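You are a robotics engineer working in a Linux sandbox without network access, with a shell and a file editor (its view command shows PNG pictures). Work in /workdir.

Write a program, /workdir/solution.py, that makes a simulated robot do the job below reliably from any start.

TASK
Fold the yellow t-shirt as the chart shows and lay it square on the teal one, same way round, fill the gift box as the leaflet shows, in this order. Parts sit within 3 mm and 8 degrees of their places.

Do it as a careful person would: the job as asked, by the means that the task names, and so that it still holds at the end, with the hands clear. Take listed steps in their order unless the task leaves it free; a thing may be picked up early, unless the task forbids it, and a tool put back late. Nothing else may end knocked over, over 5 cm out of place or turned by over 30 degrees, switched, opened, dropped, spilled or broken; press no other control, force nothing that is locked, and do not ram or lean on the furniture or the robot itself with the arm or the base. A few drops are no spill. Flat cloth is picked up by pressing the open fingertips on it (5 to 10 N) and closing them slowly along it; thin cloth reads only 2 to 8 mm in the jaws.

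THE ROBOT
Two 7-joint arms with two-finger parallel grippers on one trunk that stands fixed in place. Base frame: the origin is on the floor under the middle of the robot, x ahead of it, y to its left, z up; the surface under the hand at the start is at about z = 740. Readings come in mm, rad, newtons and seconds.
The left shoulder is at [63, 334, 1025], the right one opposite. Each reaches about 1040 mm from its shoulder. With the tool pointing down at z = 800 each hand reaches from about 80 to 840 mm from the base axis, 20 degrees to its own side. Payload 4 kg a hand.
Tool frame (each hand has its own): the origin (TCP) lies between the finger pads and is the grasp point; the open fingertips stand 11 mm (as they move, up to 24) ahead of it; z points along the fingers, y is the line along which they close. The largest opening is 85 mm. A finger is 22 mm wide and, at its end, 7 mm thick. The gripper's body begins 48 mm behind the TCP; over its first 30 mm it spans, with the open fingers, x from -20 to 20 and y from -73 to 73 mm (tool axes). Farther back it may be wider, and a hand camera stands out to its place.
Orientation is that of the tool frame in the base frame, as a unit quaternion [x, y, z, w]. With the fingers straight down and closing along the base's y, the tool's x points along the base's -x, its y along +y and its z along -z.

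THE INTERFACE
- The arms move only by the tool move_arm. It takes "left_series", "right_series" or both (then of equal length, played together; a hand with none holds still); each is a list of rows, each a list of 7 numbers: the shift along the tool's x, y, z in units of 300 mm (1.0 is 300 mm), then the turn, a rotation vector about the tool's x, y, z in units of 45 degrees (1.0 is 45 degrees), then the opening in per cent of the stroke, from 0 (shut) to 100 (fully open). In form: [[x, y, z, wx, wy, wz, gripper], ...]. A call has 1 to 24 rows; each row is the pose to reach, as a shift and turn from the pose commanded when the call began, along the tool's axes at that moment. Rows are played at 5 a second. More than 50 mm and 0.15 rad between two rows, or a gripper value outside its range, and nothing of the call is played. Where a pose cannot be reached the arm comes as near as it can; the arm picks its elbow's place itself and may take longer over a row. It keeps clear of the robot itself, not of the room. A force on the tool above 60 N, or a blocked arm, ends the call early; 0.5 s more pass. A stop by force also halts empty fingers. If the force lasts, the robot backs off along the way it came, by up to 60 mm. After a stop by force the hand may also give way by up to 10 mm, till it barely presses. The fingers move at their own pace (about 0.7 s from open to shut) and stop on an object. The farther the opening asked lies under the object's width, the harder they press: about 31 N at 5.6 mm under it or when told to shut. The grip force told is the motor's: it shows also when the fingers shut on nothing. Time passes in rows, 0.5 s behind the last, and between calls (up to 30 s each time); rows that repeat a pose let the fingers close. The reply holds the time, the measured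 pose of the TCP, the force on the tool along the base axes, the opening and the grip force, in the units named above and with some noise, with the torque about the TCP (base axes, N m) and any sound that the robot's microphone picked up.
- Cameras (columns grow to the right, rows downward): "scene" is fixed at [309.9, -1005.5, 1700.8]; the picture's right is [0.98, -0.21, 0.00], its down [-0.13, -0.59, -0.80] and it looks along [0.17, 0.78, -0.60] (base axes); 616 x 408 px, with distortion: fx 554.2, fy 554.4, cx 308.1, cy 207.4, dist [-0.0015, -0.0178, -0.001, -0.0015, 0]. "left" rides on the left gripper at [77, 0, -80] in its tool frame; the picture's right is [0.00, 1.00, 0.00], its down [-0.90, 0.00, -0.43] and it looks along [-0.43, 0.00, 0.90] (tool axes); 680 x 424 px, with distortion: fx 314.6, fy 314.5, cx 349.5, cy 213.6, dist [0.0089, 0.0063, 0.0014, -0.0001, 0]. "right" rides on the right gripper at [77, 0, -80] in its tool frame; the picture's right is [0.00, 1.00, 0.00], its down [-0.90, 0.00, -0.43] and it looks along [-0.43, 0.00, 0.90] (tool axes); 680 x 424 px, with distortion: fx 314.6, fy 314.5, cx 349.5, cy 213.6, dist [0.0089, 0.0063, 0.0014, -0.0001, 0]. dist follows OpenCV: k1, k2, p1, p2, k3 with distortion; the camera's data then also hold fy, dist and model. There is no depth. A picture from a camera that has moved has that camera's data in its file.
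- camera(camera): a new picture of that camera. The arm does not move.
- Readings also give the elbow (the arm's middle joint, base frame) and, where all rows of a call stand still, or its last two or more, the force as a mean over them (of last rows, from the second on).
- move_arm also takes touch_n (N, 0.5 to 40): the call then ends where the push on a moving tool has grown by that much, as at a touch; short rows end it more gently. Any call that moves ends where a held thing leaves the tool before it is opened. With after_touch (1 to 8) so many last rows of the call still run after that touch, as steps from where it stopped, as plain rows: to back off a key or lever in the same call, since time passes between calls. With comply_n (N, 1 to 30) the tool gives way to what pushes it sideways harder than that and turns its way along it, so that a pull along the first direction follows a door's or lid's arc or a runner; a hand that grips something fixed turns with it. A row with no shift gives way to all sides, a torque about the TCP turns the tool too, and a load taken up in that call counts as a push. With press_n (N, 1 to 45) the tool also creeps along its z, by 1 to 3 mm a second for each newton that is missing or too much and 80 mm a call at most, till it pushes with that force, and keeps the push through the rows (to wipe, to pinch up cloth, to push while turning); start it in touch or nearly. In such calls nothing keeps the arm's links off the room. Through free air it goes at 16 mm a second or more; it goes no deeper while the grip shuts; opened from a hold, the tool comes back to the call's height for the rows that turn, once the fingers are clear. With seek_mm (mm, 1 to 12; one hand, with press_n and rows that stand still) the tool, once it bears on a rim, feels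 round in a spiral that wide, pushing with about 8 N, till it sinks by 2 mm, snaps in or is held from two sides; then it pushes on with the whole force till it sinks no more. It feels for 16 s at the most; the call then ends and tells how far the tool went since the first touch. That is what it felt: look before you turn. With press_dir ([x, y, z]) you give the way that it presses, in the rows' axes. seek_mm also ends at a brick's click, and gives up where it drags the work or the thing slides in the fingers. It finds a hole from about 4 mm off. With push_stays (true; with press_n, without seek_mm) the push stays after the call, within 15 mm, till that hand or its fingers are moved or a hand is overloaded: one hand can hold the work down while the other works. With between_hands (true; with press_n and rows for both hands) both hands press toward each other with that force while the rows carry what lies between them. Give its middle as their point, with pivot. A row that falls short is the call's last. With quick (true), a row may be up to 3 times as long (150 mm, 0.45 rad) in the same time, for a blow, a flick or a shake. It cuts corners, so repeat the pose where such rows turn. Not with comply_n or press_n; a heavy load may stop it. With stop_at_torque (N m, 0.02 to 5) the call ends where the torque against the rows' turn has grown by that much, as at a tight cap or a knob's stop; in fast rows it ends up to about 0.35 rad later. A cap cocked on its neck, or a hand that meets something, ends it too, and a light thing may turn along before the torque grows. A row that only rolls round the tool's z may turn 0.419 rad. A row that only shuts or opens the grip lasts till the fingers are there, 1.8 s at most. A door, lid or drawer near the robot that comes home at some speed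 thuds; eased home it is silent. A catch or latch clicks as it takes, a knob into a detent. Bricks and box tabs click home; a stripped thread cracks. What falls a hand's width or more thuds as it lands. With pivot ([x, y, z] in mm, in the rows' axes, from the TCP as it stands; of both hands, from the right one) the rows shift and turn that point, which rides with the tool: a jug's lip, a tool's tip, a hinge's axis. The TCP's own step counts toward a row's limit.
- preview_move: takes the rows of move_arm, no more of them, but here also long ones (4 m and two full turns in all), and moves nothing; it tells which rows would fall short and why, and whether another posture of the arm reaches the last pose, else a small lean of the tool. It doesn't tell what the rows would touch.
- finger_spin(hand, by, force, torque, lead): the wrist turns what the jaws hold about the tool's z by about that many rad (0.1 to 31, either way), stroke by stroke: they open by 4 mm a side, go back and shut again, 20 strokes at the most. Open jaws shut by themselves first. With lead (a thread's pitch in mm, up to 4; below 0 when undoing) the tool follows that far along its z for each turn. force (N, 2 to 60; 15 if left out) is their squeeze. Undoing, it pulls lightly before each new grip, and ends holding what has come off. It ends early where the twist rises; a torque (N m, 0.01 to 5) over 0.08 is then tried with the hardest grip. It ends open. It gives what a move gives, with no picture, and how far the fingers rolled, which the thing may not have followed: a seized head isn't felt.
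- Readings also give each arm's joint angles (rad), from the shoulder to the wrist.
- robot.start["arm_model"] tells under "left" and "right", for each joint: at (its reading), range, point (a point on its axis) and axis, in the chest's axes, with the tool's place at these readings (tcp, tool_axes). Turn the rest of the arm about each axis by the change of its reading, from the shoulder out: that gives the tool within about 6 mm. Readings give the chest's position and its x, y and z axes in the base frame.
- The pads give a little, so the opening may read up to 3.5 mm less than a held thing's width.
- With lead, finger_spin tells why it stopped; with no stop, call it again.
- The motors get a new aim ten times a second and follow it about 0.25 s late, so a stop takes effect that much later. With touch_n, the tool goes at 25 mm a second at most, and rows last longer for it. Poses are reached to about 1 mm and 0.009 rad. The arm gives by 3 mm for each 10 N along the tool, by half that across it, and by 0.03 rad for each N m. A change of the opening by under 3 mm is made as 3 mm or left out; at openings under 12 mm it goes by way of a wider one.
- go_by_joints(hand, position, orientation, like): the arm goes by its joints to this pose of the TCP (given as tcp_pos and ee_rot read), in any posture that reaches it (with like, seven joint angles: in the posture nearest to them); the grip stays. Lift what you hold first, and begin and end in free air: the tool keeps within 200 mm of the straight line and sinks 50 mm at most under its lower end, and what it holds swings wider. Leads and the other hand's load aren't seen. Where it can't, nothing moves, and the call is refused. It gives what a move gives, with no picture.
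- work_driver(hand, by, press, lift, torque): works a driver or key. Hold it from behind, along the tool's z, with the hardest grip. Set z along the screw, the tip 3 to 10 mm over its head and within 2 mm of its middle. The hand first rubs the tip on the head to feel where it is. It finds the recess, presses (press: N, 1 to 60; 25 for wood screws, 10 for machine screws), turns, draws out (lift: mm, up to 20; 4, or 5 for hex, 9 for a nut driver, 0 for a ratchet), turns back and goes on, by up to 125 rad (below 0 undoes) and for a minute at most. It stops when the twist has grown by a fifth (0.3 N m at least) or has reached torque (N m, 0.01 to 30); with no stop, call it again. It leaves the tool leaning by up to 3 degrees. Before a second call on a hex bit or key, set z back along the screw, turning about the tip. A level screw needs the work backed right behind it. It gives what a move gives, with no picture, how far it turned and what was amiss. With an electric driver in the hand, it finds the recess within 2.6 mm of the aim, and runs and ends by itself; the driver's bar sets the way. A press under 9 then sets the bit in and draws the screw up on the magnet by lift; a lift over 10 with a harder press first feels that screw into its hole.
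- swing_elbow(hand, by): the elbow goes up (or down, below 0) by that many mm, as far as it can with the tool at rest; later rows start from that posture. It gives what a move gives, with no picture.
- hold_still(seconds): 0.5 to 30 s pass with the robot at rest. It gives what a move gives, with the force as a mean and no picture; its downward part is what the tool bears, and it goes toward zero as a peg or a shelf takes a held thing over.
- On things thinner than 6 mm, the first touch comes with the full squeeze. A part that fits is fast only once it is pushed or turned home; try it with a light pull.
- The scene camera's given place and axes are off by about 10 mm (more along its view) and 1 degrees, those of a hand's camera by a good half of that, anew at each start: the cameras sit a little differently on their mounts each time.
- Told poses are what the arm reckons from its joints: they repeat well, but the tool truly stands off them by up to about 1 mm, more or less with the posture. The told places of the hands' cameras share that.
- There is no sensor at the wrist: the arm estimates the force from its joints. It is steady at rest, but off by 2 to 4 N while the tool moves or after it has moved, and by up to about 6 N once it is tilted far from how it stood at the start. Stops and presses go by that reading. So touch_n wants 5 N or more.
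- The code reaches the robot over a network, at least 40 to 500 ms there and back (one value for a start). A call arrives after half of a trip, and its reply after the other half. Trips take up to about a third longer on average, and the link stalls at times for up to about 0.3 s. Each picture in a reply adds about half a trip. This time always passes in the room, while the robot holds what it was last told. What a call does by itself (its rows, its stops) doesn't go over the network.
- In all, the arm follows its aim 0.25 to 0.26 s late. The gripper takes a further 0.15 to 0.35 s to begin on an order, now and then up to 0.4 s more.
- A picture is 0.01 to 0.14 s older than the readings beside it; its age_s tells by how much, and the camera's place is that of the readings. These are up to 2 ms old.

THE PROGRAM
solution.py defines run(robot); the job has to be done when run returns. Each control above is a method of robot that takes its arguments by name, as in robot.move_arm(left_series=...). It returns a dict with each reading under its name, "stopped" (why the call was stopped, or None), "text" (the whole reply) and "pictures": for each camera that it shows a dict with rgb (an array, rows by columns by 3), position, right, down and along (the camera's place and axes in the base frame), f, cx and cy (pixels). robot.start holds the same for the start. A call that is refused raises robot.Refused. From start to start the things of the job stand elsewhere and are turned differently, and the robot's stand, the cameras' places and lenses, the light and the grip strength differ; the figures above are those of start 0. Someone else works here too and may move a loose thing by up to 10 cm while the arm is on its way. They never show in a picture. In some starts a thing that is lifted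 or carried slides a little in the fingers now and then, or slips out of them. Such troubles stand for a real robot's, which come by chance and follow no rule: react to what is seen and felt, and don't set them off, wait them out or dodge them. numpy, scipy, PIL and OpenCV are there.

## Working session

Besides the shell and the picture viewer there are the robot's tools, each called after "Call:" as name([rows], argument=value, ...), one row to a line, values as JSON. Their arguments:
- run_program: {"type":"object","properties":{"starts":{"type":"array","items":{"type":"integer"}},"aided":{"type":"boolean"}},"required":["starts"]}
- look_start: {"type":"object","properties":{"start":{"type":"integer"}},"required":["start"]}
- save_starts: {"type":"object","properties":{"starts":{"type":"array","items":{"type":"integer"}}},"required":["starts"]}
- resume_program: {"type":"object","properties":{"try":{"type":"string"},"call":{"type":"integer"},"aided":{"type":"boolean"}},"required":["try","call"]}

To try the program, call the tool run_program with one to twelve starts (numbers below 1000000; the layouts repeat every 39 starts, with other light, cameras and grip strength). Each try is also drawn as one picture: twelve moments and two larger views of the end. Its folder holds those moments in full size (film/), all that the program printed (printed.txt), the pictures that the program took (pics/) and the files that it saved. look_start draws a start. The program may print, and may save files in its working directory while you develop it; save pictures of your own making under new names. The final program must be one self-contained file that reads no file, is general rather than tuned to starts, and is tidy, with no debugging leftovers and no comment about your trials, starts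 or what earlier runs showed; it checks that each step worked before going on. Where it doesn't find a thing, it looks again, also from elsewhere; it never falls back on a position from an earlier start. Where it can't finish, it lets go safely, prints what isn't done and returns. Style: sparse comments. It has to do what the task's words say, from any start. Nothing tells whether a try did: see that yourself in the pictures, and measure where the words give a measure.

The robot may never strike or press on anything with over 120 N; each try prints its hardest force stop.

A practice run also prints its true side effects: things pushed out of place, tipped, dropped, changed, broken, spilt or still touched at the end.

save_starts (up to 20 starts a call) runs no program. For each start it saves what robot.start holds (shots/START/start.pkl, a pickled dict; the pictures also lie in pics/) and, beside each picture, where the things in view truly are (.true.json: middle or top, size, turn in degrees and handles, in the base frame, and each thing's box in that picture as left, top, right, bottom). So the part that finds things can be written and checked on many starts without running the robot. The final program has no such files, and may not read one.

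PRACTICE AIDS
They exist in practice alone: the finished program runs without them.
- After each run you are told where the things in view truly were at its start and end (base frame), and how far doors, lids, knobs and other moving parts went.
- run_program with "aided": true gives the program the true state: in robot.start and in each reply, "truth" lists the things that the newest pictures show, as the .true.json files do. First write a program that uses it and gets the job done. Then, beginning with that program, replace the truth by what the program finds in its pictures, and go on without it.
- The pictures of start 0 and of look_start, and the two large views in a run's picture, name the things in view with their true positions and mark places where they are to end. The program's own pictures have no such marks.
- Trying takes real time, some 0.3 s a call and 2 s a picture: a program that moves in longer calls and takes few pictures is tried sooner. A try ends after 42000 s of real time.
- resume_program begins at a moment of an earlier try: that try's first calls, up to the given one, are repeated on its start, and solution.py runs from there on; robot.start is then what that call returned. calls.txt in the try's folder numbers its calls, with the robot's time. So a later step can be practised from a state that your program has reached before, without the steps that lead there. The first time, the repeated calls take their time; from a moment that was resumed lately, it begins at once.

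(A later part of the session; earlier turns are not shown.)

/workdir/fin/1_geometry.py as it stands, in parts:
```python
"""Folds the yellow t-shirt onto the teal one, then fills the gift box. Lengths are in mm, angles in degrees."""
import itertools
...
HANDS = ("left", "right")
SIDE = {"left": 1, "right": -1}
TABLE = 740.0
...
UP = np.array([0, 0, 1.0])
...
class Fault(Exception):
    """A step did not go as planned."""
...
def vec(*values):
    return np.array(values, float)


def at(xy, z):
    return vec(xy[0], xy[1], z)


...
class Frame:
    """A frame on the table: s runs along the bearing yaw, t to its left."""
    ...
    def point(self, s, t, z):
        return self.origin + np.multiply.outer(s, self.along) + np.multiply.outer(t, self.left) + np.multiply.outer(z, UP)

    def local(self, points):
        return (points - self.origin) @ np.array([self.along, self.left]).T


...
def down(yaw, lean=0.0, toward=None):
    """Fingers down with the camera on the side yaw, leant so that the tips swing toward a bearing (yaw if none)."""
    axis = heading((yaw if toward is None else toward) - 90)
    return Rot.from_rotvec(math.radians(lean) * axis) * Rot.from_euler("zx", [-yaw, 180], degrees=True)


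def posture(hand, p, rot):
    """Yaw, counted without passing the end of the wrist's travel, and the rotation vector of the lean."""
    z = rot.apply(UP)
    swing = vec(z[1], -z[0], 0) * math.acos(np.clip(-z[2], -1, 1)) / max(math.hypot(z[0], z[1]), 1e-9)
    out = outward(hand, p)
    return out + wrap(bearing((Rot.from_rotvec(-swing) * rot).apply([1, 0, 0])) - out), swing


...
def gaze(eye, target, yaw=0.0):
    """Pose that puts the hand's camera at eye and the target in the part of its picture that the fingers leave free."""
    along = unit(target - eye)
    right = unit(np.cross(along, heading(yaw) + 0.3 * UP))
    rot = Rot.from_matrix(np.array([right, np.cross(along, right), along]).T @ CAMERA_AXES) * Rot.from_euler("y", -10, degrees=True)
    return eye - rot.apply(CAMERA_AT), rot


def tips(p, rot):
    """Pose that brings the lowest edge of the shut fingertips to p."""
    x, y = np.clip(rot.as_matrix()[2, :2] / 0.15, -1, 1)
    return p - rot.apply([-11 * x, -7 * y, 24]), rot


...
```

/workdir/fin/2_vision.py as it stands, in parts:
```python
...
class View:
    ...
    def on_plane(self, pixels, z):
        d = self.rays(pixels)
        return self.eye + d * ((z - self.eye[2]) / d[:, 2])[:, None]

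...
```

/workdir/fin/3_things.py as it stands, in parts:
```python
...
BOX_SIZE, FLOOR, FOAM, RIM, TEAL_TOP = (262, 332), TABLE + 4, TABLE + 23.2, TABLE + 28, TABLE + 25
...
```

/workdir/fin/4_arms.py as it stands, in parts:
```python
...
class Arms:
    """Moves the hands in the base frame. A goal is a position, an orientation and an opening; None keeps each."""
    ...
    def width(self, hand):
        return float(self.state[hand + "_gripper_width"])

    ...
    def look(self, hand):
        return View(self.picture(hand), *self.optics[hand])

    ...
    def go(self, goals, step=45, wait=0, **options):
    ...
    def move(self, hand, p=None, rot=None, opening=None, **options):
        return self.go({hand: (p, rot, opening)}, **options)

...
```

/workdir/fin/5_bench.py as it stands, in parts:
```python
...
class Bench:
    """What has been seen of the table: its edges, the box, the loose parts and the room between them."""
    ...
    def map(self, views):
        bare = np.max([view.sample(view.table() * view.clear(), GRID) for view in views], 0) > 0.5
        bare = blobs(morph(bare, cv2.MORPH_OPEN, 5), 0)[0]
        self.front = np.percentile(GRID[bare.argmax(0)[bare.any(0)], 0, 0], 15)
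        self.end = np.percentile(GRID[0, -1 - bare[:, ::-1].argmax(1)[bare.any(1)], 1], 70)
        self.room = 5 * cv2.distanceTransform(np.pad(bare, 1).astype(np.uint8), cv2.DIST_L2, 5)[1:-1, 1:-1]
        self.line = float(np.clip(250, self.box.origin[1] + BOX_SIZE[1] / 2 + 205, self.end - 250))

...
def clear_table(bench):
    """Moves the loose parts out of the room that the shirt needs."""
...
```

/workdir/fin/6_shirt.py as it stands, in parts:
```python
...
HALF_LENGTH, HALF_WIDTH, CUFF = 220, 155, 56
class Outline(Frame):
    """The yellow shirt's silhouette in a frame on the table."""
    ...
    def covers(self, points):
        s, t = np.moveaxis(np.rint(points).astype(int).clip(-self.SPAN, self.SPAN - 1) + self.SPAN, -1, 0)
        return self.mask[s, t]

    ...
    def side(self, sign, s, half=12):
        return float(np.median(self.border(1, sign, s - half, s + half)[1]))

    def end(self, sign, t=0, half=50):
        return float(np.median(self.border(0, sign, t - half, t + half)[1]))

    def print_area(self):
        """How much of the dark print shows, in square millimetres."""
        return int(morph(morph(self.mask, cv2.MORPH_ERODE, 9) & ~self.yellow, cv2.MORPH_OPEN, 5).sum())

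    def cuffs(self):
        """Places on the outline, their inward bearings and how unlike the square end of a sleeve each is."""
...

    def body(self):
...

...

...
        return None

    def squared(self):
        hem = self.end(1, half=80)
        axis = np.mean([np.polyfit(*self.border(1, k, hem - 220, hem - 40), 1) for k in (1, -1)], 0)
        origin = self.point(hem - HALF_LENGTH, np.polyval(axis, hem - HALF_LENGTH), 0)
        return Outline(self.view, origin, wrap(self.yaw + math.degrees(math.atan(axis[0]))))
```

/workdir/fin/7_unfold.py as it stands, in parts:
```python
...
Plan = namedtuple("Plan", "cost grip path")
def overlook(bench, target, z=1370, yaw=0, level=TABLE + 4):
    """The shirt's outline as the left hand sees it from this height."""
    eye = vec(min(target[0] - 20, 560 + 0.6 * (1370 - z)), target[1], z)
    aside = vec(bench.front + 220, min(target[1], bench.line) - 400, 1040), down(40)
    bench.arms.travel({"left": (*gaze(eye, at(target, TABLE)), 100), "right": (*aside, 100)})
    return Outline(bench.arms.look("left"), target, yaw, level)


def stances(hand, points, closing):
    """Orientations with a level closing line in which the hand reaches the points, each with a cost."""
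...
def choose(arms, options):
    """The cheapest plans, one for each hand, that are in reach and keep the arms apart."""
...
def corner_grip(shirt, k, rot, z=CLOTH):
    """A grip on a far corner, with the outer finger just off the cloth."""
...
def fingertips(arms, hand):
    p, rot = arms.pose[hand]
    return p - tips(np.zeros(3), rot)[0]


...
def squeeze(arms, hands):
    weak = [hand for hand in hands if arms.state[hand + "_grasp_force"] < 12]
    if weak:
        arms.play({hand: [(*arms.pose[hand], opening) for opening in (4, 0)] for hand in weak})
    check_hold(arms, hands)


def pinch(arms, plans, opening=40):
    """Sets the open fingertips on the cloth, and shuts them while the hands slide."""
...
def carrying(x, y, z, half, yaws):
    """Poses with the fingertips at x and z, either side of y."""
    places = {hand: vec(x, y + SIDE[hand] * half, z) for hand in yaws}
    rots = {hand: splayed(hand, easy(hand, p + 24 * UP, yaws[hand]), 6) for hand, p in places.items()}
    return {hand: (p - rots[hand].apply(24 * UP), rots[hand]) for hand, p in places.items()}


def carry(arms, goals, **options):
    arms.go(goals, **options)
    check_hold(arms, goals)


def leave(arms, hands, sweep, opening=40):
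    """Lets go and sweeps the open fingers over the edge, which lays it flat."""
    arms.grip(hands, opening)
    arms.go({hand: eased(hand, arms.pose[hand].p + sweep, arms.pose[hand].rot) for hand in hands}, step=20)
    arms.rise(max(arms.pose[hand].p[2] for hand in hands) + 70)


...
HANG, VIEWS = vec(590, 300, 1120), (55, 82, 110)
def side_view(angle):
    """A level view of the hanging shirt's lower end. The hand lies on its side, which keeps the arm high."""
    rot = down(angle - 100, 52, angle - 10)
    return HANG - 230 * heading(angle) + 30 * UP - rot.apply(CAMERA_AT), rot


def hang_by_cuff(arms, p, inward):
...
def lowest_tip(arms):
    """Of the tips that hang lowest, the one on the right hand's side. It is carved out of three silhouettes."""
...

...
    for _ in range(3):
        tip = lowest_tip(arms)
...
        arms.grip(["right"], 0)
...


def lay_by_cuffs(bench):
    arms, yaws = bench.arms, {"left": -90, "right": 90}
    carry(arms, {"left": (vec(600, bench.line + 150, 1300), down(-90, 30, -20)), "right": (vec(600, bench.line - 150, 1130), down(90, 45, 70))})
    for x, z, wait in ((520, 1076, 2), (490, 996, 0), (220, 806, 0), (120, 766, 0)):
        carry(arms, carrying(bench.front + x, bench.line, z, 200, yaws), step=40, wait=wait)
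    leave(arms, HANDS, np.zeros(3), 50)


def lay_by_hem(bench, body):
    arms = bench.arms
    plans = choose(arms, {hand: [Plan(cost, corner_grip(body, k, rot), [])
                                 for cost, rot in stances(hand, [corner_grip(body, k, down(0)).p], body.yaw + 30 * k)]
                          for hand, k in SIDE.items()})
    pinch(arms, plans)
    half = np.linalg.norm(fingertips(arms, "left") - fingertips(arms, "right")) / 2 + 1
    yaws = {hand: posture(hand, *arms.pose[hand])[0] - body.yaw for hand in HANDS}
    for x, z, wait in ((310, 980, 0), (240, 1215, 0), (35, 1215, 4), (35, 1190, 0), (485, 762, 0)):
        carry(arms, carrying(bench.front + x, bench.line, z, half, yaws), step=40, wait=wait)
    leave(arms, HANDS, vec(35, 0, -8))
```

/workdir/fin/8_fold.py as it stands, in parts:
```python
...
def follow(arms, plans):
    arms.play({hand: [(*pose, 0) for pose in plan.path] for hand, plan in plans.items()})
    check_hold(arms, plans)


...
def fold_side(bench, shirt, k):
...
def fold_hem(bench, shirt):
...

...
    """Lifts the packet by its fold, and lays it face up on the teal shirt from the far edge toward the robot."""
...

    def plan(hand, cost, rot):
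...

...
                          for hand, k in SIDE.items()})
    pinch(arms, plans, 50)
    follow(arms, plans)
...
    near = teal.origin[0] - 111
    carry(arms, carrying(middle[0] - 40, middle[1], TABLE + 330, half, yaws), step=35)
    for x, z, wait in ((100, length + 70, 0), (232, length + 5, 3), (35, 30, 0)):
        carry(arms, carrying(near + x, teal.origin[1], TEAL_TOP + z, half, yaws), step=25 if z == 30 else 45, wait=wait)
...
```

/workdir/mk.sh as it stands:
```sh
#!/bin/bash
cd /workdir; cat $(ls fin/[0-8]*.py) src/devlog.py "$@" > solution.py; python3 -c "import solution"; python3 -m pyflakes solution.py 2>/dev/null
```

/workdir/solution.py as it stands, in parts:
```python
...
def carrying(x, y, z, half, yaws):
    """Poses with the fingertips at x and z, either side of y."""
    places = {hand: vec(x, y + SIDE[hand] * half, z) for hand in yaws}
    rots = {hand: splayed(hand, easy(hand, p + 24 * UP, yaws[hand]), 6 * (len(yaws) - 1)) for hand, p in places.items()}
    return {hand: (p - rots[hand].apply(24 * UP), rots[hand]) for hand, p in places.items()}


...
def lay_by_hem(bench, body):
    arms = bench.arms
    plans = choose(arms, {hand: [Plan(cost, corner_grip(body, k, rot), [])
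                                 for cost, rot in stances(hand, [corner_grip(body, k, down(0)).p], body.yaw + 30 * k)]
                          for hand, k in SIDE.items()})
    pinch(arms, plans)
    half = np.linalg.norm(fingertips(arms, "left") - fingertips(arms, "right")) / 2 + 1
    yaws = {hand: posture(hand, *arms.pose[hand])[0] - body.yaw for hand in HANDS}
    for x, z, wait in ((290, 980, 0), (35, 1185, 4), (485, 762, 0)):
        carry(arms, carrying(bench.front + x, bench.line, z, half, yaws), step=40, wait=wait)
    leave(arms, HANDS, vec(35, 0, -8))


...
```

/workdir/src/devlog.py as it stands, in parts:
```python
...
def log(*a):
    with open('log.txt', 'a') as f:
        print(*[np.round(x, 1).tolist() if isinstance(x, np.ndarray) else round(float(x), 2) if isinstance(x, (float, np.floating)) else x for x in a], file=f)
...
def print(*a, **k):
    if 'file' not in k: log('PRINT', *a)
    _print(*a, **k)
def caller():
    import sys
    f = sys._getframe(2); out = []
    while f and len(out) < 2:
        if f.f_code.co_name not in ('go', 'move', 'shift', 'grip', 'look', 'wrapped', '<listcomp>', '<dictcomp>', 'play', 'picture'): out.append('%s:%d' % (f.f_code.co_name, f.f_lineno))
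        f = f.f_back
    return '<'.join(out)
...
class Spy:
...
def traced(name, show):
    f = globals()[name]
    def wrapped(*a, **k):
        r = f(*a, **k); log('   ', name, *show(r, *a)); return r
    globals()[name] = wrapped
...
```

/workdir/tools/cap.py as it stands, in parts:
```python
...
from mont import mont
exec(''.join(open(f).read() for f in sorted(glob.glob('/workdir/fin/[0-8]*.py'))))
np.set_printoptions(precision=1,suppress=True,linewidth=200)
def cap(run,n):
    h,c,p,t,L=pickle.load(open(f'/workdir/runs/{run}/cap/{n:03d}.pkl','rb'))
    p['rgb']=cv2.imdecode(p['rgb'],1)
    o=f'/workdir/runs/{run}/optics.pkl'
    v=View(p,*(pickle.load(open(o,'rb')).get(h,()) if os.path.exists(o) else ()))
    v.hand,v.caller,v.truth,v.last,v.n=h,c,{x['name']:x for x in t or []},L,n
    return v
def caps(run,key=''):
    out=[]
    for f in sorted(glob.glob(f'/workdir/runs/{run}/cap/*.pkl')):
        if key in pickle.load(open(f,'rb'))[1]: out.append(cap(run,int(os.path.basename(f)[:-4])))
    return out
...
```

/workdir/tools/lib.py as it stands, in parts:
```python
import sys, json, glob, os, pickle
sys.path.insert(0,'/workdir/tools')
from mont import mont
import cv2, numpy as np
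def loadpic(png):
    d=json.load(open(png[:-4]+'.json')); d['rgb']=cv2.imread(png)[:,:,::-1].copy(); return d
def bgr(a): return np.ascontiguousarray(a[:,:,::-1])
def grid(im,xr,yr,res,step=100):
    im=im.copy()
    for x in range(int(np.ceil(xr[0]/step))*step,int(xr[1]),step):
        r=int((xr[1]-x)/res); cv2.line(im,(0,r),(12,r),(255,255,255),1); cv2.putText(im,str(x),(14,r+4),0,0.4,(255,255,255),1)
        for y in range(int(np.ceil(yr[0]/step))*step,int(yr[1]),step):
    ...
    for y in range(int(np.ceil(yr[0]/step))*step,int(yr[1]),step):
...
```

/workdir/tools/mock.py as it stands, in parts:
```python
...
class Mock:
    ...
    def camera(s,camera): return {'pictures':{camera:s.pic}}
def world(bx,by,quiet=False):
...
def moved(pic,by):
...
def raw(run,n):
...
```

View /workdir/view/a.png

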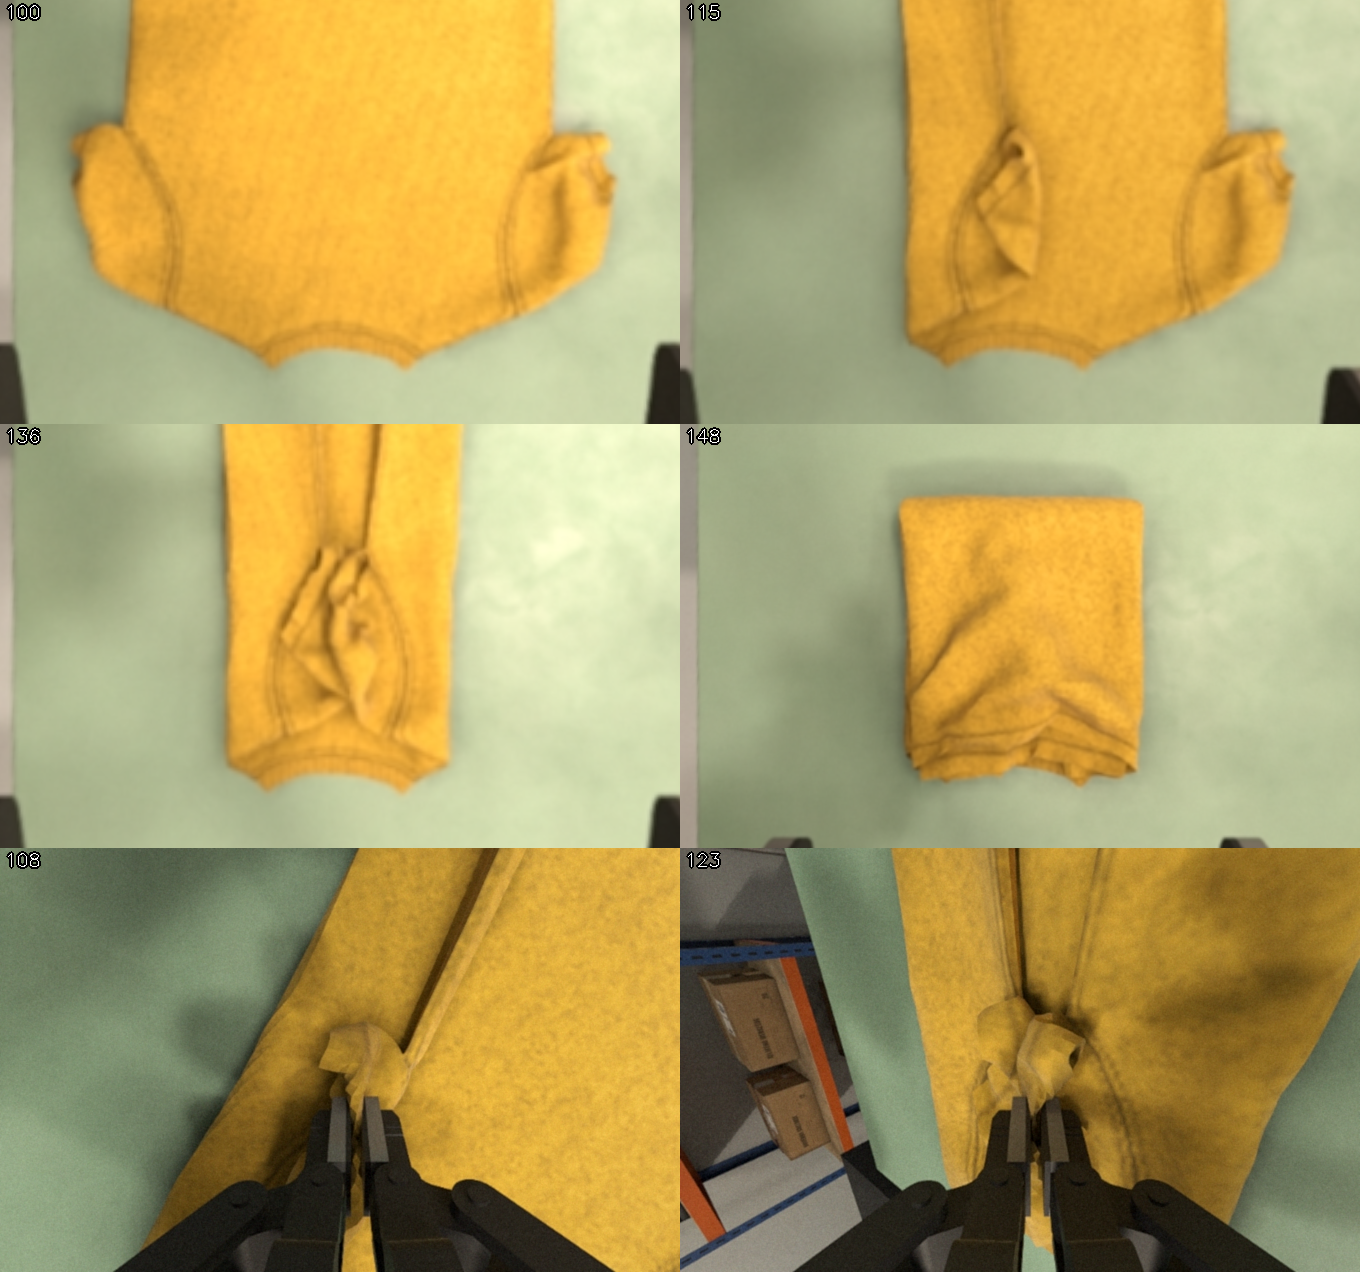

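```bash
cd /workdir && python3 - <<'E'
import re
s=open('fin/6_shirt.py').read()
a=s.index('    def body(self):'); b=s.index('    def squared(self):')
s=s[:a]+'''    def body(self):
        """The outline in the shirt's own frame if its hem lies spread out on the far side, else None."""
        d, t = np.mgrid[-18:130:4, -200:201:4]

        def fit(yaw):
            frame = Frame((0, 0), yaw)
            s, across = frame.local(np.c_[self.edge, 0 * self.edge[:, 0]]).T
            sides = across[np.abs(s - s.max() + 75) < 50]
            frame = Frame(frame.point(s.max() - 3 - HALF_LENGTH, (sides.min() + sides.max()) / 2, 0), yaw)
            cloth = self.covers(frame.point(HALF_LENGTH - d, t, 0)[..., :2])
            return np.mean(cloth != ((d > 0) & (np.abs(t) < HALF_WIDTH))), frame

        misfit, frame = min(map(fit, range(-40, 41, 2)), key=lambda found: found[0])
        if misfit < 0.12:
            return Outline(self.view, self.point(*frame.origin), self.yaw + frame.yaw).squared().squared()
        return None

'''+s[b:]
open('fin/6_shirt.py','w').write(s)

s=open('fin/7_unfold.py').read()
a=s.index('def lay_by_cuffs'); b=s.index('    carry(arms, {"left": (vec(600, bench.line + 150')
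s=s[:a]+'''def catch_other_cuff(arms):
    for _ in range(3):
        tip = lowest_tip(arms)
        before = tip - vec(0, 110, -15)
        arms.move("right", before, down(90, 80), 55)
        arms.move("right", tip + vec(0, 12, 6), step=35, wait=1)
        arms.grip(["right"], 0)
        if arms.width("right") > 0.7:
            return squeeze(arms, HANDS)
        arms.move("right", before, opening=100)
        arms.move("right", *side_view(VIEWS[-1]))
    raise Fault("the second cuff could not be caught")


def lay_by_cuffs(bench):
    arms, yaws = bench.arms, {"left": -90, "right": 90}
'''+s[b:]
s=s.replace("((290, 980, 0), (35, 1185, 4), (485, 762, 0))","((310, 980, 0), (240, 1215, 0), (35, 1215, 4), (35, 1190, 0), (485, 762, 0))")
s=s.replace("6 * (len(yaws) - 1))","6)")
open('fin/7_unfold.py','w').write(s)

s=open('fin/8_fold.py').read()
a=s.index('def turn_over')
s=s[:a]+'''def turn_over(bench, packet, teal):
    """Lifts the packet by its fold, and lays it face up on the teal shirt from the far edge toward the robot."""
    arms, length = bench.arms, packet.end(1) - packet.edge[:, 0].min()

    def plan(hand, cost, rot):
        grip = corner_grip(packet, SIDE[hand], rot, TABLE + 8)
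        return Plan(cost, grip, [tips(grip.p + grip.slide + f * (130 * UP - 50 * packet.along), rot) for f in (0.25, 0.5, 0.75, 1)])

    plans = choose(arms, {hand: [plan(hand, *stance) for stance in stances(hand, [corner_grip(packet, k, down(0)).p], packet.yaw)]
                          for hand, k in SIDE.items()})
    pinch(arms, plans, 50)
    follow(arms, plans)
    left, right = (fingertips(arms, hand) for hand in HANDS)
    half, middle = np.linalg.norm(left - right) / 2 + 1, (left + right) / 2
    yaws = {hand: posture(hand, *arms.pose[hand])[0] - packet.yaw for hand in HANDS}
    near = teal.origin[0] - 111
    carry(arms, carrying(middle[0] - 40, middle[1], TABLE + 330, half, yaws), step=35)
    for x, z, wait in ((100, length + 70, 0), (232, length + 5, 3), (35, 30, 0)):
        carry(arms, carrying(near + x, teal.origin[1], TEAL_TOP + z, half, yaws), step=25 if z == 30 else 45, wait=wait)
    leave(arms, HANDS, -45 * teal.along)
'''
open('fin/8_fold.py','w').write(s)
E
python3 - <<'E'
exec(open('/workdir/tools/cap.py').read().split("import os\nif __name__")[0])
for run in sorted(glob.glob('/workdir/runs/02[46]_*')):
    run=os.path.basename(run)
    for v in caps(run,'overlook'):
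        try: o=Outline(v,v.on_plane([[340,170]],740)[0],0); b=o.body()
        except Fault as f: print(run,v.n,f); continue
        print(run,v.n,int(o.mask.sum()),b and (b.origin[:2].round(),round(b.yaw,1),b.end(1),b.side(1,150),b.side(-1,150),b.edge[:,0].min(),b.edge[:,1].min(),b.edge[:,1].max()))
E
cat tools/mock.py
```

```text
024_start12 56 32363 None
024_start12 59 33332 None
024_start12 86 60400 (array([419., 165.]), -97.8, 266.0, 73.0, -95.0, np.float64(-121.0), np.float64(-148.0), np.float64(132.0))
024_start15 55 32074 None
024_start15 57 33464 None
024_start3 53 32946 None
024_start3 55 33618 None
024_start3 83 97971 (array([439., 255.]), 0.5, 220.0, 159.0, -159.0, np.float64(-97.0), np.float64(-243.0), np.float64(201.0))
024_start3 97 143203 (array([557., 243.]), -1.1, 220.0, 160.0, -160.0, np.float64(-219.0), np.float64(-211.0), np.float64(231.0))
024_start3 119 107333 None
024_start3 139 71494 None
024_start5 55 32903 None
024_start5 57 33628 None
026_start12 56 32371 None
026_start12 58 33289 None
026_start12 86 96913 (array([413., 128.]), 9.0, 220.0, 158.0, -158.0, np.float64(-128.0), np.float64(-235.0), np.float64(189.0))
026_start12 100 141829 (array([486.,  95.]), -0.8, 220.0, 158.0, -158.0, np.float64(-219.0), np.float64(-209.0), np.float64(203.0))
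026_start12 115 107828 None
026_start12 136 76677 None
026_start12 148 38871 None
026_start15 62 32012 None
026_start15 64 33538 None
026_start15 94 96208 (array([391., 365.]), 3.0, 221.0, 160.0, -159.0, np.float64(-103.0), np.float64(-231.0), np.float64(190.0))
026_start15 108 144659 (array([481., 338.]), -0.2, 220.0, 156.0, -156.0, np.float64(-220.0), np.float64(-213.0), np.float64(247.0))
026_start3 53 32963 None
026_start3 55 33583 None
026_start5 50 32885 None
026_start5 52 33607 None
026_start5 80 103698 (array([511., 216.]), 7.2, 220.0, 162.0, -162.0, np.float64(-144.0), np.float64(-232.0), np.float64(202.0))
026_start5 94 142947 (array([592., 191.]), 0.5, 220.0, 159.0, -160.0, np.float64(-220.0), np.float64(-200.0), np.float64(212.0))
exec(open('/workdir/tools/cap.py').read().split("import os\nif __name__")[0])
class Mock:
    class Refused(Exception): pass
    def __init__(s):
        s.start=pickle.load(open('/workdir/shots/0/start.pkl','rb')); s.st=dict(s.start); s.pic=None; s.quiet=False
    def rows(s,k):
        out={}
        for h in HANDS:
            if h+'_series' in k:
                p,r=s.arms.pose[h]; out[h]=[(p+r.apply(np.array(x[:3])*300), r*Rot.from_rotvec(np.array(x[3:6])*math.pi/4)) for x in k[h+'_series']]
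                assert len(out[h])<=24
        return out
    def preview_move(s,**k):
        ok=all(240<np.linalg.norm(p-r.apply(WRIST*UP)-shoulder(h))<733 for h,path in s.rows(k).items() for p,r in path)
        return {'text':'every row is in reach' if ok else 'no'}
    def move_arm(s,**k):
        R=s.rows(k); name='<'.join(f.name for f in __import__('traceback').extract_stack()[::-1] if f.name not in('move_arm','play','go','move','shift','<module>'))
        for h,path in R.items():
            last=s.arms.pose[h]
            for p,r in path:
                if np.linalg.norm(p-last[0])>50 or (last[1].inv()*r).magnitude()>0.15: print('  LONG ROW',name,h,np.linalg.norm(p-last[0]),(last[1].inv()*r).magnitude())
                d=np.linalg.norm(p-r.apply(WRIST*UP)-shoulder(h))
                if not 250<d<728: print('  REACH',name,h,p,round(d))
                last=(p,r)
            s.st[h+'_tcp_pos']=last[0]; s.st[h+'_ee_rot']=last[1].as_quat(); s.st[h+'_gripper_width']=3; s.st[h+'_grasp_force']=30; s.st[h+'_joint angles']=[0]*7
        n=len(next(iter(R.values())))
        g=min(gap(*[R[h][i] if h in R else s.arms.pose[h] for h in HANDS]) for i in range(n))
        if g<30: print('  GAP',name,round(g))
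        if not s.quiet: print(name,n,[(h[0],R[h][-1][0].round().tolist(),round(posture(h,*R[h][-1])[0]),round(math.degrees(np.linalg.norm(posture(h,*R[h][-1])[1])))) for h in R],'gap',round(g))
        s.st.update(stopped=None,text=''); return dict(s.st)
    def camera(s,camera): return {'pictures':{camera:s.pic}}
def world(bx,by,quiet=False):
    m=Mock(); m.quiet=quiet; arms=Arms(m); m.arms=arms
    b=Bench.__new__(Bench); b.arms=arms; b.box=Frame((bx,by),0); b.front=bx-470; b.end=by+730; b.line=float(np.clip(250,by+371,b.end-250))
    arms.pose={h:Pose(*b_[:2]) for h,b_ in {'left':gaze(vec(560,b.line,1370),vec(600,b.line,740)),'right':(vec(b.front+220,b.line-400,1040),down(40))}.items()}
    return m,arms,b
def moved(pic,by):
    p=dict(pic); p['position']=np.array(p['position'])+by; return p
def raw(run,n):
    p=pickle.load(open(f'/workdir/runs/{run}/cap/{n:03d}.pkl','rb'))[2]; p['rgb']=cv2.imdecode(p['rgb'],1); return p
```

```bash
cd /workdir && sed -i 's/if misfit < 0.12:/if misfit < 0.08:/' fin/6_shirt.py && python3 - <<'E'
exec(open('/workdir/tools/cap.py').read().split("import os\nif __name__")[0].replace("for f in sorted(glob.glob('/workdir/fin/[0-8]*.py'))))","for f in sorted(glob.glob('/workdir/fin/[0-8]*.py'))).replace('if misfit < 0.08:','print(round(misfit,3),end=\" \")\\n        if misfit < 0.08:'))"))
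for run in sorted(glob.glob('/workdir/runs/02[46]_*')):
    run=os.path.basename(run)
    for v in caps(run,'overlook')[2:]:
        o=Outline(v,v.on_plane([[340,170]],740)[0],0); b=o.body(); print(run,v.n,bool(b),end=' | ')
import json
L=set()
for f in glob.glob('/workdir/shots/*/pics/*scene*.true.json'):
    t=json.load(open(f)); t=t if isinstance(t,list) else t.get('things',t)
    for x in t:
        if x['name']=='gift box': L.add(tuple(x['centre'][:2]))
print(sorted(L))
E
cat > tools/t12.py <<'E'
exec(open('/workdir/tools/mock.py').read())
for bx,by,quiet in ((720,-230,False),(670,-380,True),(670,-30,True),(770,-30,True),(770,-380,True),(770,-280,True)):
    print('=====',bx,by)
    m,arms,b=world(bx,by,quiet); place=vec(b.front+280,b.line,740)
    def see(pic,at0,**k):
        m.pic=moved(pic,at(place-at0,0)); return overlook(b,place,**k)
    try:
        m.quiet=True
        o=see(raw('023_start16',35),vec(570,333,0),z=1080); _,p,inw=o.cuffs()[0]
        hang_by_cuff(arms,p,inw)
        for a in VIEWS: arms.move('right',*side_view(a))
        arms.move('right',vec(590,280,1135),down(90,80))
        lay_by_cuffs(b)
        body=see(raw('023_start16',64),vec(490,289,0)).body(); lay_by_hem(b,body)
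        body=see(raw('024_start3',97),vec(558,242,0)).body()
        for k in (1,-1):
            fold_side(b,body,k); see(raw('024_start3',97),vec(558,242,0))
        o=see(raw('024_start3',139),vec(558,242,0)); fold_hem(b,Outline(o.view,place,-1))
        o=see(raw('026_start12',148),vec(485,95,0)); m.quiet=quiet
        turn_over(b,Outline(o.view,body.origin,body.yaw),Frame((bx-3,by+55),0))
    except Fault as f: print('FAULT',f, [x.name for x in __import__('traceback').extract_tb(f.__traceback__)])
E
python3 tools/t12.py
```

```text
0.089 024_start12 86 False | 0.029 024_start3 83 True | 0.038 024_start3 97 True | 0.136 024_start3 119 False | 0.299 024_start3 139 False | 0.03 026_start12 86 True | 0.024 026_start12 100 True | 0.143 026_start12 115 False | 0.26 026_start12 136 False | 0.273 026_start12 148 False | 0.032 026_start15 94 True | 0.027 026_start15 108 True | 0.043 026_start5 80 True | 0.035 026_start5 94 True | [(670.0, -380.0), (670.0, -280.0), (670.0, -230.0), (670.0, -180.0), (670.0, -130.0), (670.0, -80.0), (670.0, -30.0), (720.0, -230.0), (720.0, -180.0), (720.0, -130.0), (720.0, -80.0), (720.0, -30.0), (770.0, -280.0), (770.0, -180.0), (770.0, -80.0)]
===== 720 -230
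pinch<turn_over 12 [('l', [530.0, 323.0, 817.0], 89, 0), ('r', [529.0, 175.0, 819.0], 89, 24)] gap 47
pinch<turn_over 3 [('l', [530.0, 323.0, 772.0], 89, 0), ('r', [529.0, 175.0, 774.0], 89, 24)] gap 47
pinch<turn_over 4 [('l', [515.0, 324.0, 772.0], 89, 0), ('r', [514.0, 175.0, 774.0], 89, 24)] gap 47
pinch<turn_over 1 [('l', [515.0, 324.0, 778.0], 89, 0), ('r', [514.0, 175.0, 780.0], 89, 24)] gap 47
follow<turn_over 4 [('l', [465.0, 325.0, 902.0], 89, 0), ('r', [464.0, 176.0, 904.0], 89, 24)] gap 47
carry<turn_over 6 [('l', [424.0, 328.0, 1094.0], 90, 6), ('r', [423.0, 171.0, 1094.0], 90, 10)] gap 41
carry<turn_over 12 [('l', [697.0, -91.0, 1076.0], 91, 32), ('r', [703.0, -253.0, 1080.0], 90, 11)] gap 44
carry<turn_over 7 [('l', [823.0, -90.0, 1007.0], 92, 47), ('r', [828.0, -254.0, 1013.0], 89, 25)] gap 69
carry<turn_over 11 [('l', [640.0, -96.0, 819.0], 90, 9), ('r', [641.0, -253.0, 819.0], 90, 6)] gap 40
grip<leave<turn_over 1 [('l', [640.0, -96.0, 819.0], 90, 9), ('r', [641.0, -253.0, 819.0], 90, 6)] gap 40
leave<turn_over 3 [('l', [595.0, -96.0, 819.0], 90, 9), ('r', [596.0, -253.0, 819.0], 90, 6)] gap 40
rise<leave<turn_over 2 [('l', [595.0, -96.0, 889.0], 90, 9), ('r', [596.0, -253.0, 889.0], 90, 6)] gap 40
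===== 670 -380
===== 670 -30
===== 770 -30
FAULT the shirt cannot be reached where it lies ['<module>', 'fold_side', 'choose']
===== 770 -380
===== 770 -280
```

```bash
cd /workdir && sed -i 's/if misfit < 0.08:/if misfit < 0.07:/' fin/6_shirt.py && cat > src/devcloth.py <<'E'


def corners():
    t = TRUTH['yellow t-shirt']
    return np.array(t['own_corners'] + [t['neck']]).astype(int), t['top_z'], t['lies_open']
traced('crease', lambda r, *a: (r,))
traced('lowest_tip', lambda r, *a: (r, corners()[0][1:3]))
traced('choose', lambda r, *a: [(h, round(p.cost), round(posture(h, p.grip.p, p.grip.rot)[0]), round(math.degrees(np.linalg.norm(posture(h, p.grip.p, p.grip.rot)[1])))) for h, p in r.items()])
def profile(o):
    log('   sides', [[round(o.side(k, s)) for k in (1, -1)] for s in (-170, -100, -30, 100, 180) if s < o.end(1)], 'ends', o.edge[:, 0].min(), o.end(1), *corners())
_carry = carry
def carry(arms, goals, **o):
    _carry(arms, goals, **o)
    who = caller()
    if 'turn_over' in who and o.get('step') in (25, 45) or 'lay_by_hem' in who and o.get('wait'):
        arms.robot.camera(camera='scene'); log('   hang', *corners())
def final_looks(arms, c):
    arms.go({'left': gaze(vec(c[0] - 130, c[1] + 330, 1000), at(c, 770), -90) + (100,), 'right': gaze(vec(c[0] - 40, c[1], 1130), at(c, 770)) + (100,)})
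    arms.look('left'); arms.look('right'); t = TRUTH['yellow t-shirt']; log('END', c, (np.array(t['corners']) - at(c, 765)).astype(int), t['top_z'], (corners()[0] - at(c, 765)).astype(int))
E
cat > src/d26.py <<'E'

def run(robot):
    arms = Arms(Spy(robot))
    bench = Bench(arms)
    pickle.dump(arms.optics, open('optics.pkl', 'wb'))
    clear_table(bench)
    log('front', bench.front, 'end', bench.end, 'line', bench.line, 'box', bench.box.origin)
    place = vec(bench.front + 310, bench.line, TABLE)
    o = overlook(bench, place)
    o = overlook(bench, o.middle, 1080)
    misfit, p, inward = o.cuffs()[0]
    log('cuff', misfit, p, inward)
    hang_by_cuff(arms, p, inward)
    catch_other_cuff(arms)
    lay_by_cuffs(bench)
    body = overlook(bench, place).body(); log('laid', *corners())
    lay_by_hem(bench, body)
    body = overlook(bench, place).body(); log('FLAT', body.origin, body.yaw, body.print_area(), int(body.mask.sum())); profile(body)
    for k in (1, -1):
        fold_side(bench, body, k)
        body = overlook(bench, body.origin, 1370, body.yaw, TABLE + 8); profile(body)
    fold_hem(bench, body)
    o = overlook(bench, body.point(-110, 0, 0), 1150, body.yaw)
    packet = Outline(o.view, body.origin, body.yaw, TABLE + 14); profile(packet)
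    teal = Frame(bench.box.point(-3, 55, 0), bench.box.yaw)
    turn_over(bench, packet, teal)
    final_looks(arms, teal.origin)
E
./mk.sh src/devcloth.py src/d26.py; nproc
```

```text
2
```

Call:
run_program(starts=[3,5,12,15], aided=true)

```text
start 3: the program ran to its end; ended at 320 s after 171 calls; force stops 0; side effects: none; picture: runs/027_start3/film.png
truly, at the start (base frame, mm): yellow t-shirt middle [701.0, 305.0, 761.0], its own corners (two of the hem, then the upper outer ends) [[668.0, 290.0, 750.0], [691.0, 305.0, 741.0], [738.0, 264.0, 741.0], [609.0, 338.0, 741.0]], the middle of its top edge [720.0, 362.0, 743.0], 22% lying open; small glasses case middle [446.0, -35.0, 759.0], turned -37.0 degrees; strap tin middle [527.0, -340.0, 757.0], turned 36.0 degrees; lens mist bottle middle [551.0, -203.0, 783.0], turned -74.0 degrees; sun stick middle [494.0, -407.0, 771.0], turned -70.0 degrees; wipes box middle [689.0, 61.0, 770.0], turned -51.0 degrees; blue cloth middle [666.0, -492.0, 762.0], its own corners [[679.0, -545.0, 740.0], [778.0, -497.0, 740.0], [721.0, -546.0, 771.0], [630.0, -425.0, 740.0]], 20% lying open; gift box middle [720.0, -230.0, 754.0], turned -90.0 degrees
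truly, at the end (base frame, mm): yellow t-shirt middle [715.0, -175.0, 780.0], its own corners (two of the hem, then the upper outer ends) [[793.0, -97.0, 777.0], [797.0, -229.0, 769.0], [715.0, -209.0, 783.0], [740.0, -124.0, 779.0]], the middle of its top edge [833.0, -196.0, 765.0], 30% lying open; small glasses case middle [400.0, -624.0, 759.0], turned -131.0 degrees; strap tin middle [527.0, -340.0, 757.0], turned 36.0 degrees; lens mist bottle middle [551.0, -203.0, 783.0], turned -74.0 degrees; sun stick middle [494.0, -407.0, 771.0], turned -70.0 degrees; wipes box middle [466.0, -174.0, 770.0], turned -105.0 degrees; folded teal t-shirt middle [717.0, -175.0, 754.0], turned -90.0 degrees; gift box middle [720.0, -230.0, 754.0], turned -90.0 degrees; gift box leaflet middle [951.0, -220.0, 873.0], turned -90.0 degrees; blue cloth middle [666.0, -492.0, 762.0], its own corners [[679.0, -545.0, 740.0], [778.0, -497.0, 740.0], [721.0, -546.0, 771.0], [630.0, -425.0, 740.0]], 20% lying open

start 5: the program ran to its end; ended at 312 s after 173 calls; force stops 0; side effects: none; picture: runs/027_start5/film.png
truly, at the start (base frame, mm): yellow t-shirt middle [790.0, 206.0, 761.0], its own corners (two of the hem, then the upper outer ends) [[755.0, 217.0, 750.0], [783.0, 213.0, 741.0], [791.0, 150.0, 741.0], [743.0, 292.0, 741.0]], the middle of its top edge [842.0, 235.0, 743.0], 22% lying open; small glasses case middle [537.0, -241.0, 759.0], turned 75.0 degrees; strap tin middle [562.0, -63.0, 757.0], turned -29.0 degrees; lens mist bottle middle [569.0, -376.0, 783.0], turned -76.0 degrees; sun stick middle [598.0, -150.0, 771.0], turned 143.0 degrees; wipes box middle [636.0, 7.0, 770.0], turned -13.0 degrees; gift box middle [770.0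, -280.0, 754.0], turned -90.0 degrees; folded teal t-shirt middle [767.0, -225.0, 754.0], turned -90.0 degrees
truly, at the end (base frame, mm): yellow t-shirt middle [764.0, -226.0, 780.0], its own corners (two of the hem, then the upper outer ends) [[856.0, -190.0, 769.0], [839.0, -271.0, 773.0], [800.0, -268.0, 775.0], [795.0, -168.0, 782.0]], the middle of its top edge [878.0, -240.0, 766.0], 27% lying open; small glasses case middle [537.0, -241.0, 759.0], turned 75.0 degrees; strap tin middle [496.0, -444.0, 757.0], turned -86.0 degrees; lens mist bottle middle [569.0, -376.0, 783.0], turned -76.0 degrees; sun stick middle [598.0, -150.0, 771.0], turned 143.0 degrees; wipes box middle [421.0, -599.0, 770.0], turned -127.0 degrees; folded teal t-shirt middle [767.0, -225.0, 754.0], turned -90.0 degrees; gift box middle [770.0, -280.0, 754.0], turned -90.0 degrees; gift box leaflet middle [1001.0, -270.0, 873.0], turned -90.0 degrees; blue cloth middle [716.0, -542.0, 762.0], its own corners [[729.0, -595.0, 740.0], [828.0, -547.0, 740.0], [771.0, -596.0, 771.0], [680.0, -475.0, 740.0]], 20% lying open

start 12: the program ran to its end; ended at 399 s after 174 calls; force stops 0; side effects: none; picture: runs/027_start12/film.png
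truly, at the start (base frame, mm): yellow t-shirt middle [606.0, 87.0, 761.0], its own corners (two of the hem, then the upper outer ends) [[570.0, 83.0, 750.0], [597.0, 90.0, 741.0], [630.0, 37.0, 741.0], [527.0, 146.0, 741.0]], the middle of its top edge [641.0, 136.0, 743.0], 23% lying open; small glasses case middle [484.0, -270.0, 759.0], turned 5.0 degrees; strap tin middle [635.0, -130.0, 757.0], turned -144.0 degrees; lens mist bottle middle [350.0, -355.0, 783.0], turned -93.0 degrees; sun stick middle [426.0, -165.0, 771.0], turned -84.0 degrees; wipes box middle [465.0, -416.0, 770.0], turned 37.0 degrees; folded teal t-shirt middle [667.0, -325.0, 754.0], turned -90.0 degrees; gift box middle [670.0, -380.0, 754.0], turned -90.0 degrees
truly, at the end (base frame, mm): yellow t-shirt middle [662.0, -338.0, 778.0], its own corners (two of the hem, then the upper outer ends) [[735.0, -291.0, 770.0], [728.0, -429.0, 766.0], [718.0, -396.0, 767.0], [690.0, -280.0, 774.0]], the middle of its top edge [784.0, -337.0, 765.0], 31% lying open; small glasses case middle [484.0, -270.0, 759.0], turned 5.0 degrees; strap tin middle [421.0, -600.0, 757.0], turned 160.0 degrees; lens mist bottle middle [350.0, -355.0, 783.0], turned -93.0 degrees; sun stick middle [465.0, -525.0, 771.0], turned -104.0 degrees; wipes box middle [465.0, -416.0, 770.0], turned 37.0 degrees; folded teal t-shirt middle [667.0, -325.0, 754.0], turned -90.0 degrees; gift box middle [670.0, -380.0, 754.0], turned -90.0 degrees; gift box leaflet middle [901.0, -370.0, 873.0], turned -90.0 degrees; blue cloth middle [616.0, -642.0, 762.0], its own corners [[629.0, -695.0, 740.0], [728.0, -647.0, 740.0], [671.0, -696.0, 771.0], [580.0, -575.0, 740.0]], 20% lying open

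start 15: the program ran to its end; ended at 299 s after 176 calls; force stops 0; side effects: none; picture: runs/027_start15/film.png
truly, at the start (base frame, mm): yellow t-shirt middle [596.0, 487.0, 761.0], its own corners (two of the hem, then the upper outer ends) [[562.0, 500.0, 750.0], [589.0, 494.0, 741.0], [592.0, 431.0, 741.0], [556.0, 576.0, 741.0]], the middle of its top edge [650.0, 511.0, 743.0], 23% lying open; small glasses case middle [424.0, 112.0, 759.0], turned 122.0 degrees; strap tin middle [324.0, -43.0, 757.0], turned 92.0 degrees; lens mist bottle middle [471.0, -180.0, 783.0], turned -168.0 degrees; sun stick middle [480.0, -92.0, 771.0], turned -97.0 degrees; wipes box middle [490.0, 307.0, 770.0], turned 41.0 degrees; gift box middle [670.0, -30.0, 754.0], turned -90.0 degrees; folded teal t-shirt middle [667.0, 25.0, 754.0], turned -90.0 degrees; blue cloth middle [616.0, -292.0, 762.0], its own corners [[629.0, -345.0, 740.0], [728.0, -297.0, 740.0], [671.0, -346.0, 771.0], [580.0, -225.0, 740.0]], 20% lying open
truly, at the end (base frame, mm): yellow t-shirt middle [648.0, 34.0, 780.0], its own corners (two of the hem, then the upper outer ends) [[743.0, 105.0, 769.0], [744.0, -35.0, 766.0], [690.0, -9.0, 779.0], [675.0, 117.0, 793.0]], the middle of its top edge [755.0, 14.0, 767.0], 28% lying open; small glasses case middle [331.0, -180.0, 759.0], turned 119.0 degrees; strap tin middle [324.0, -43.0, 757.0], turned 92.0 degrees; lens mist bottle middle [471.0, -180.0, 783.0], turned -168.0 degrees; sun stick middle [480.0, -92.0, 771.0], turned -97.0 degrees; wipes box middle [451.0, 0.0, 770.0], turned 90.0 degrees; folded teal t-shirt middle [667.0, 25.0, 754.0], turned -90.0 degrees; gift box middle [670.0, -30.0, 754.0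], turned -90.0 degrees; gift box leaflet middle [901.0, -20.0, 873.0], turned -90.0 degrees; blue cloth middle [616.0, -292.0, 762.0], its own corners [[629.0, -345.0, 740.0], [728.0, -297.0, 740.0], [671.0, -346.0, 771.0], [580.0, -225.0, 740.0]], 20% lying open
```

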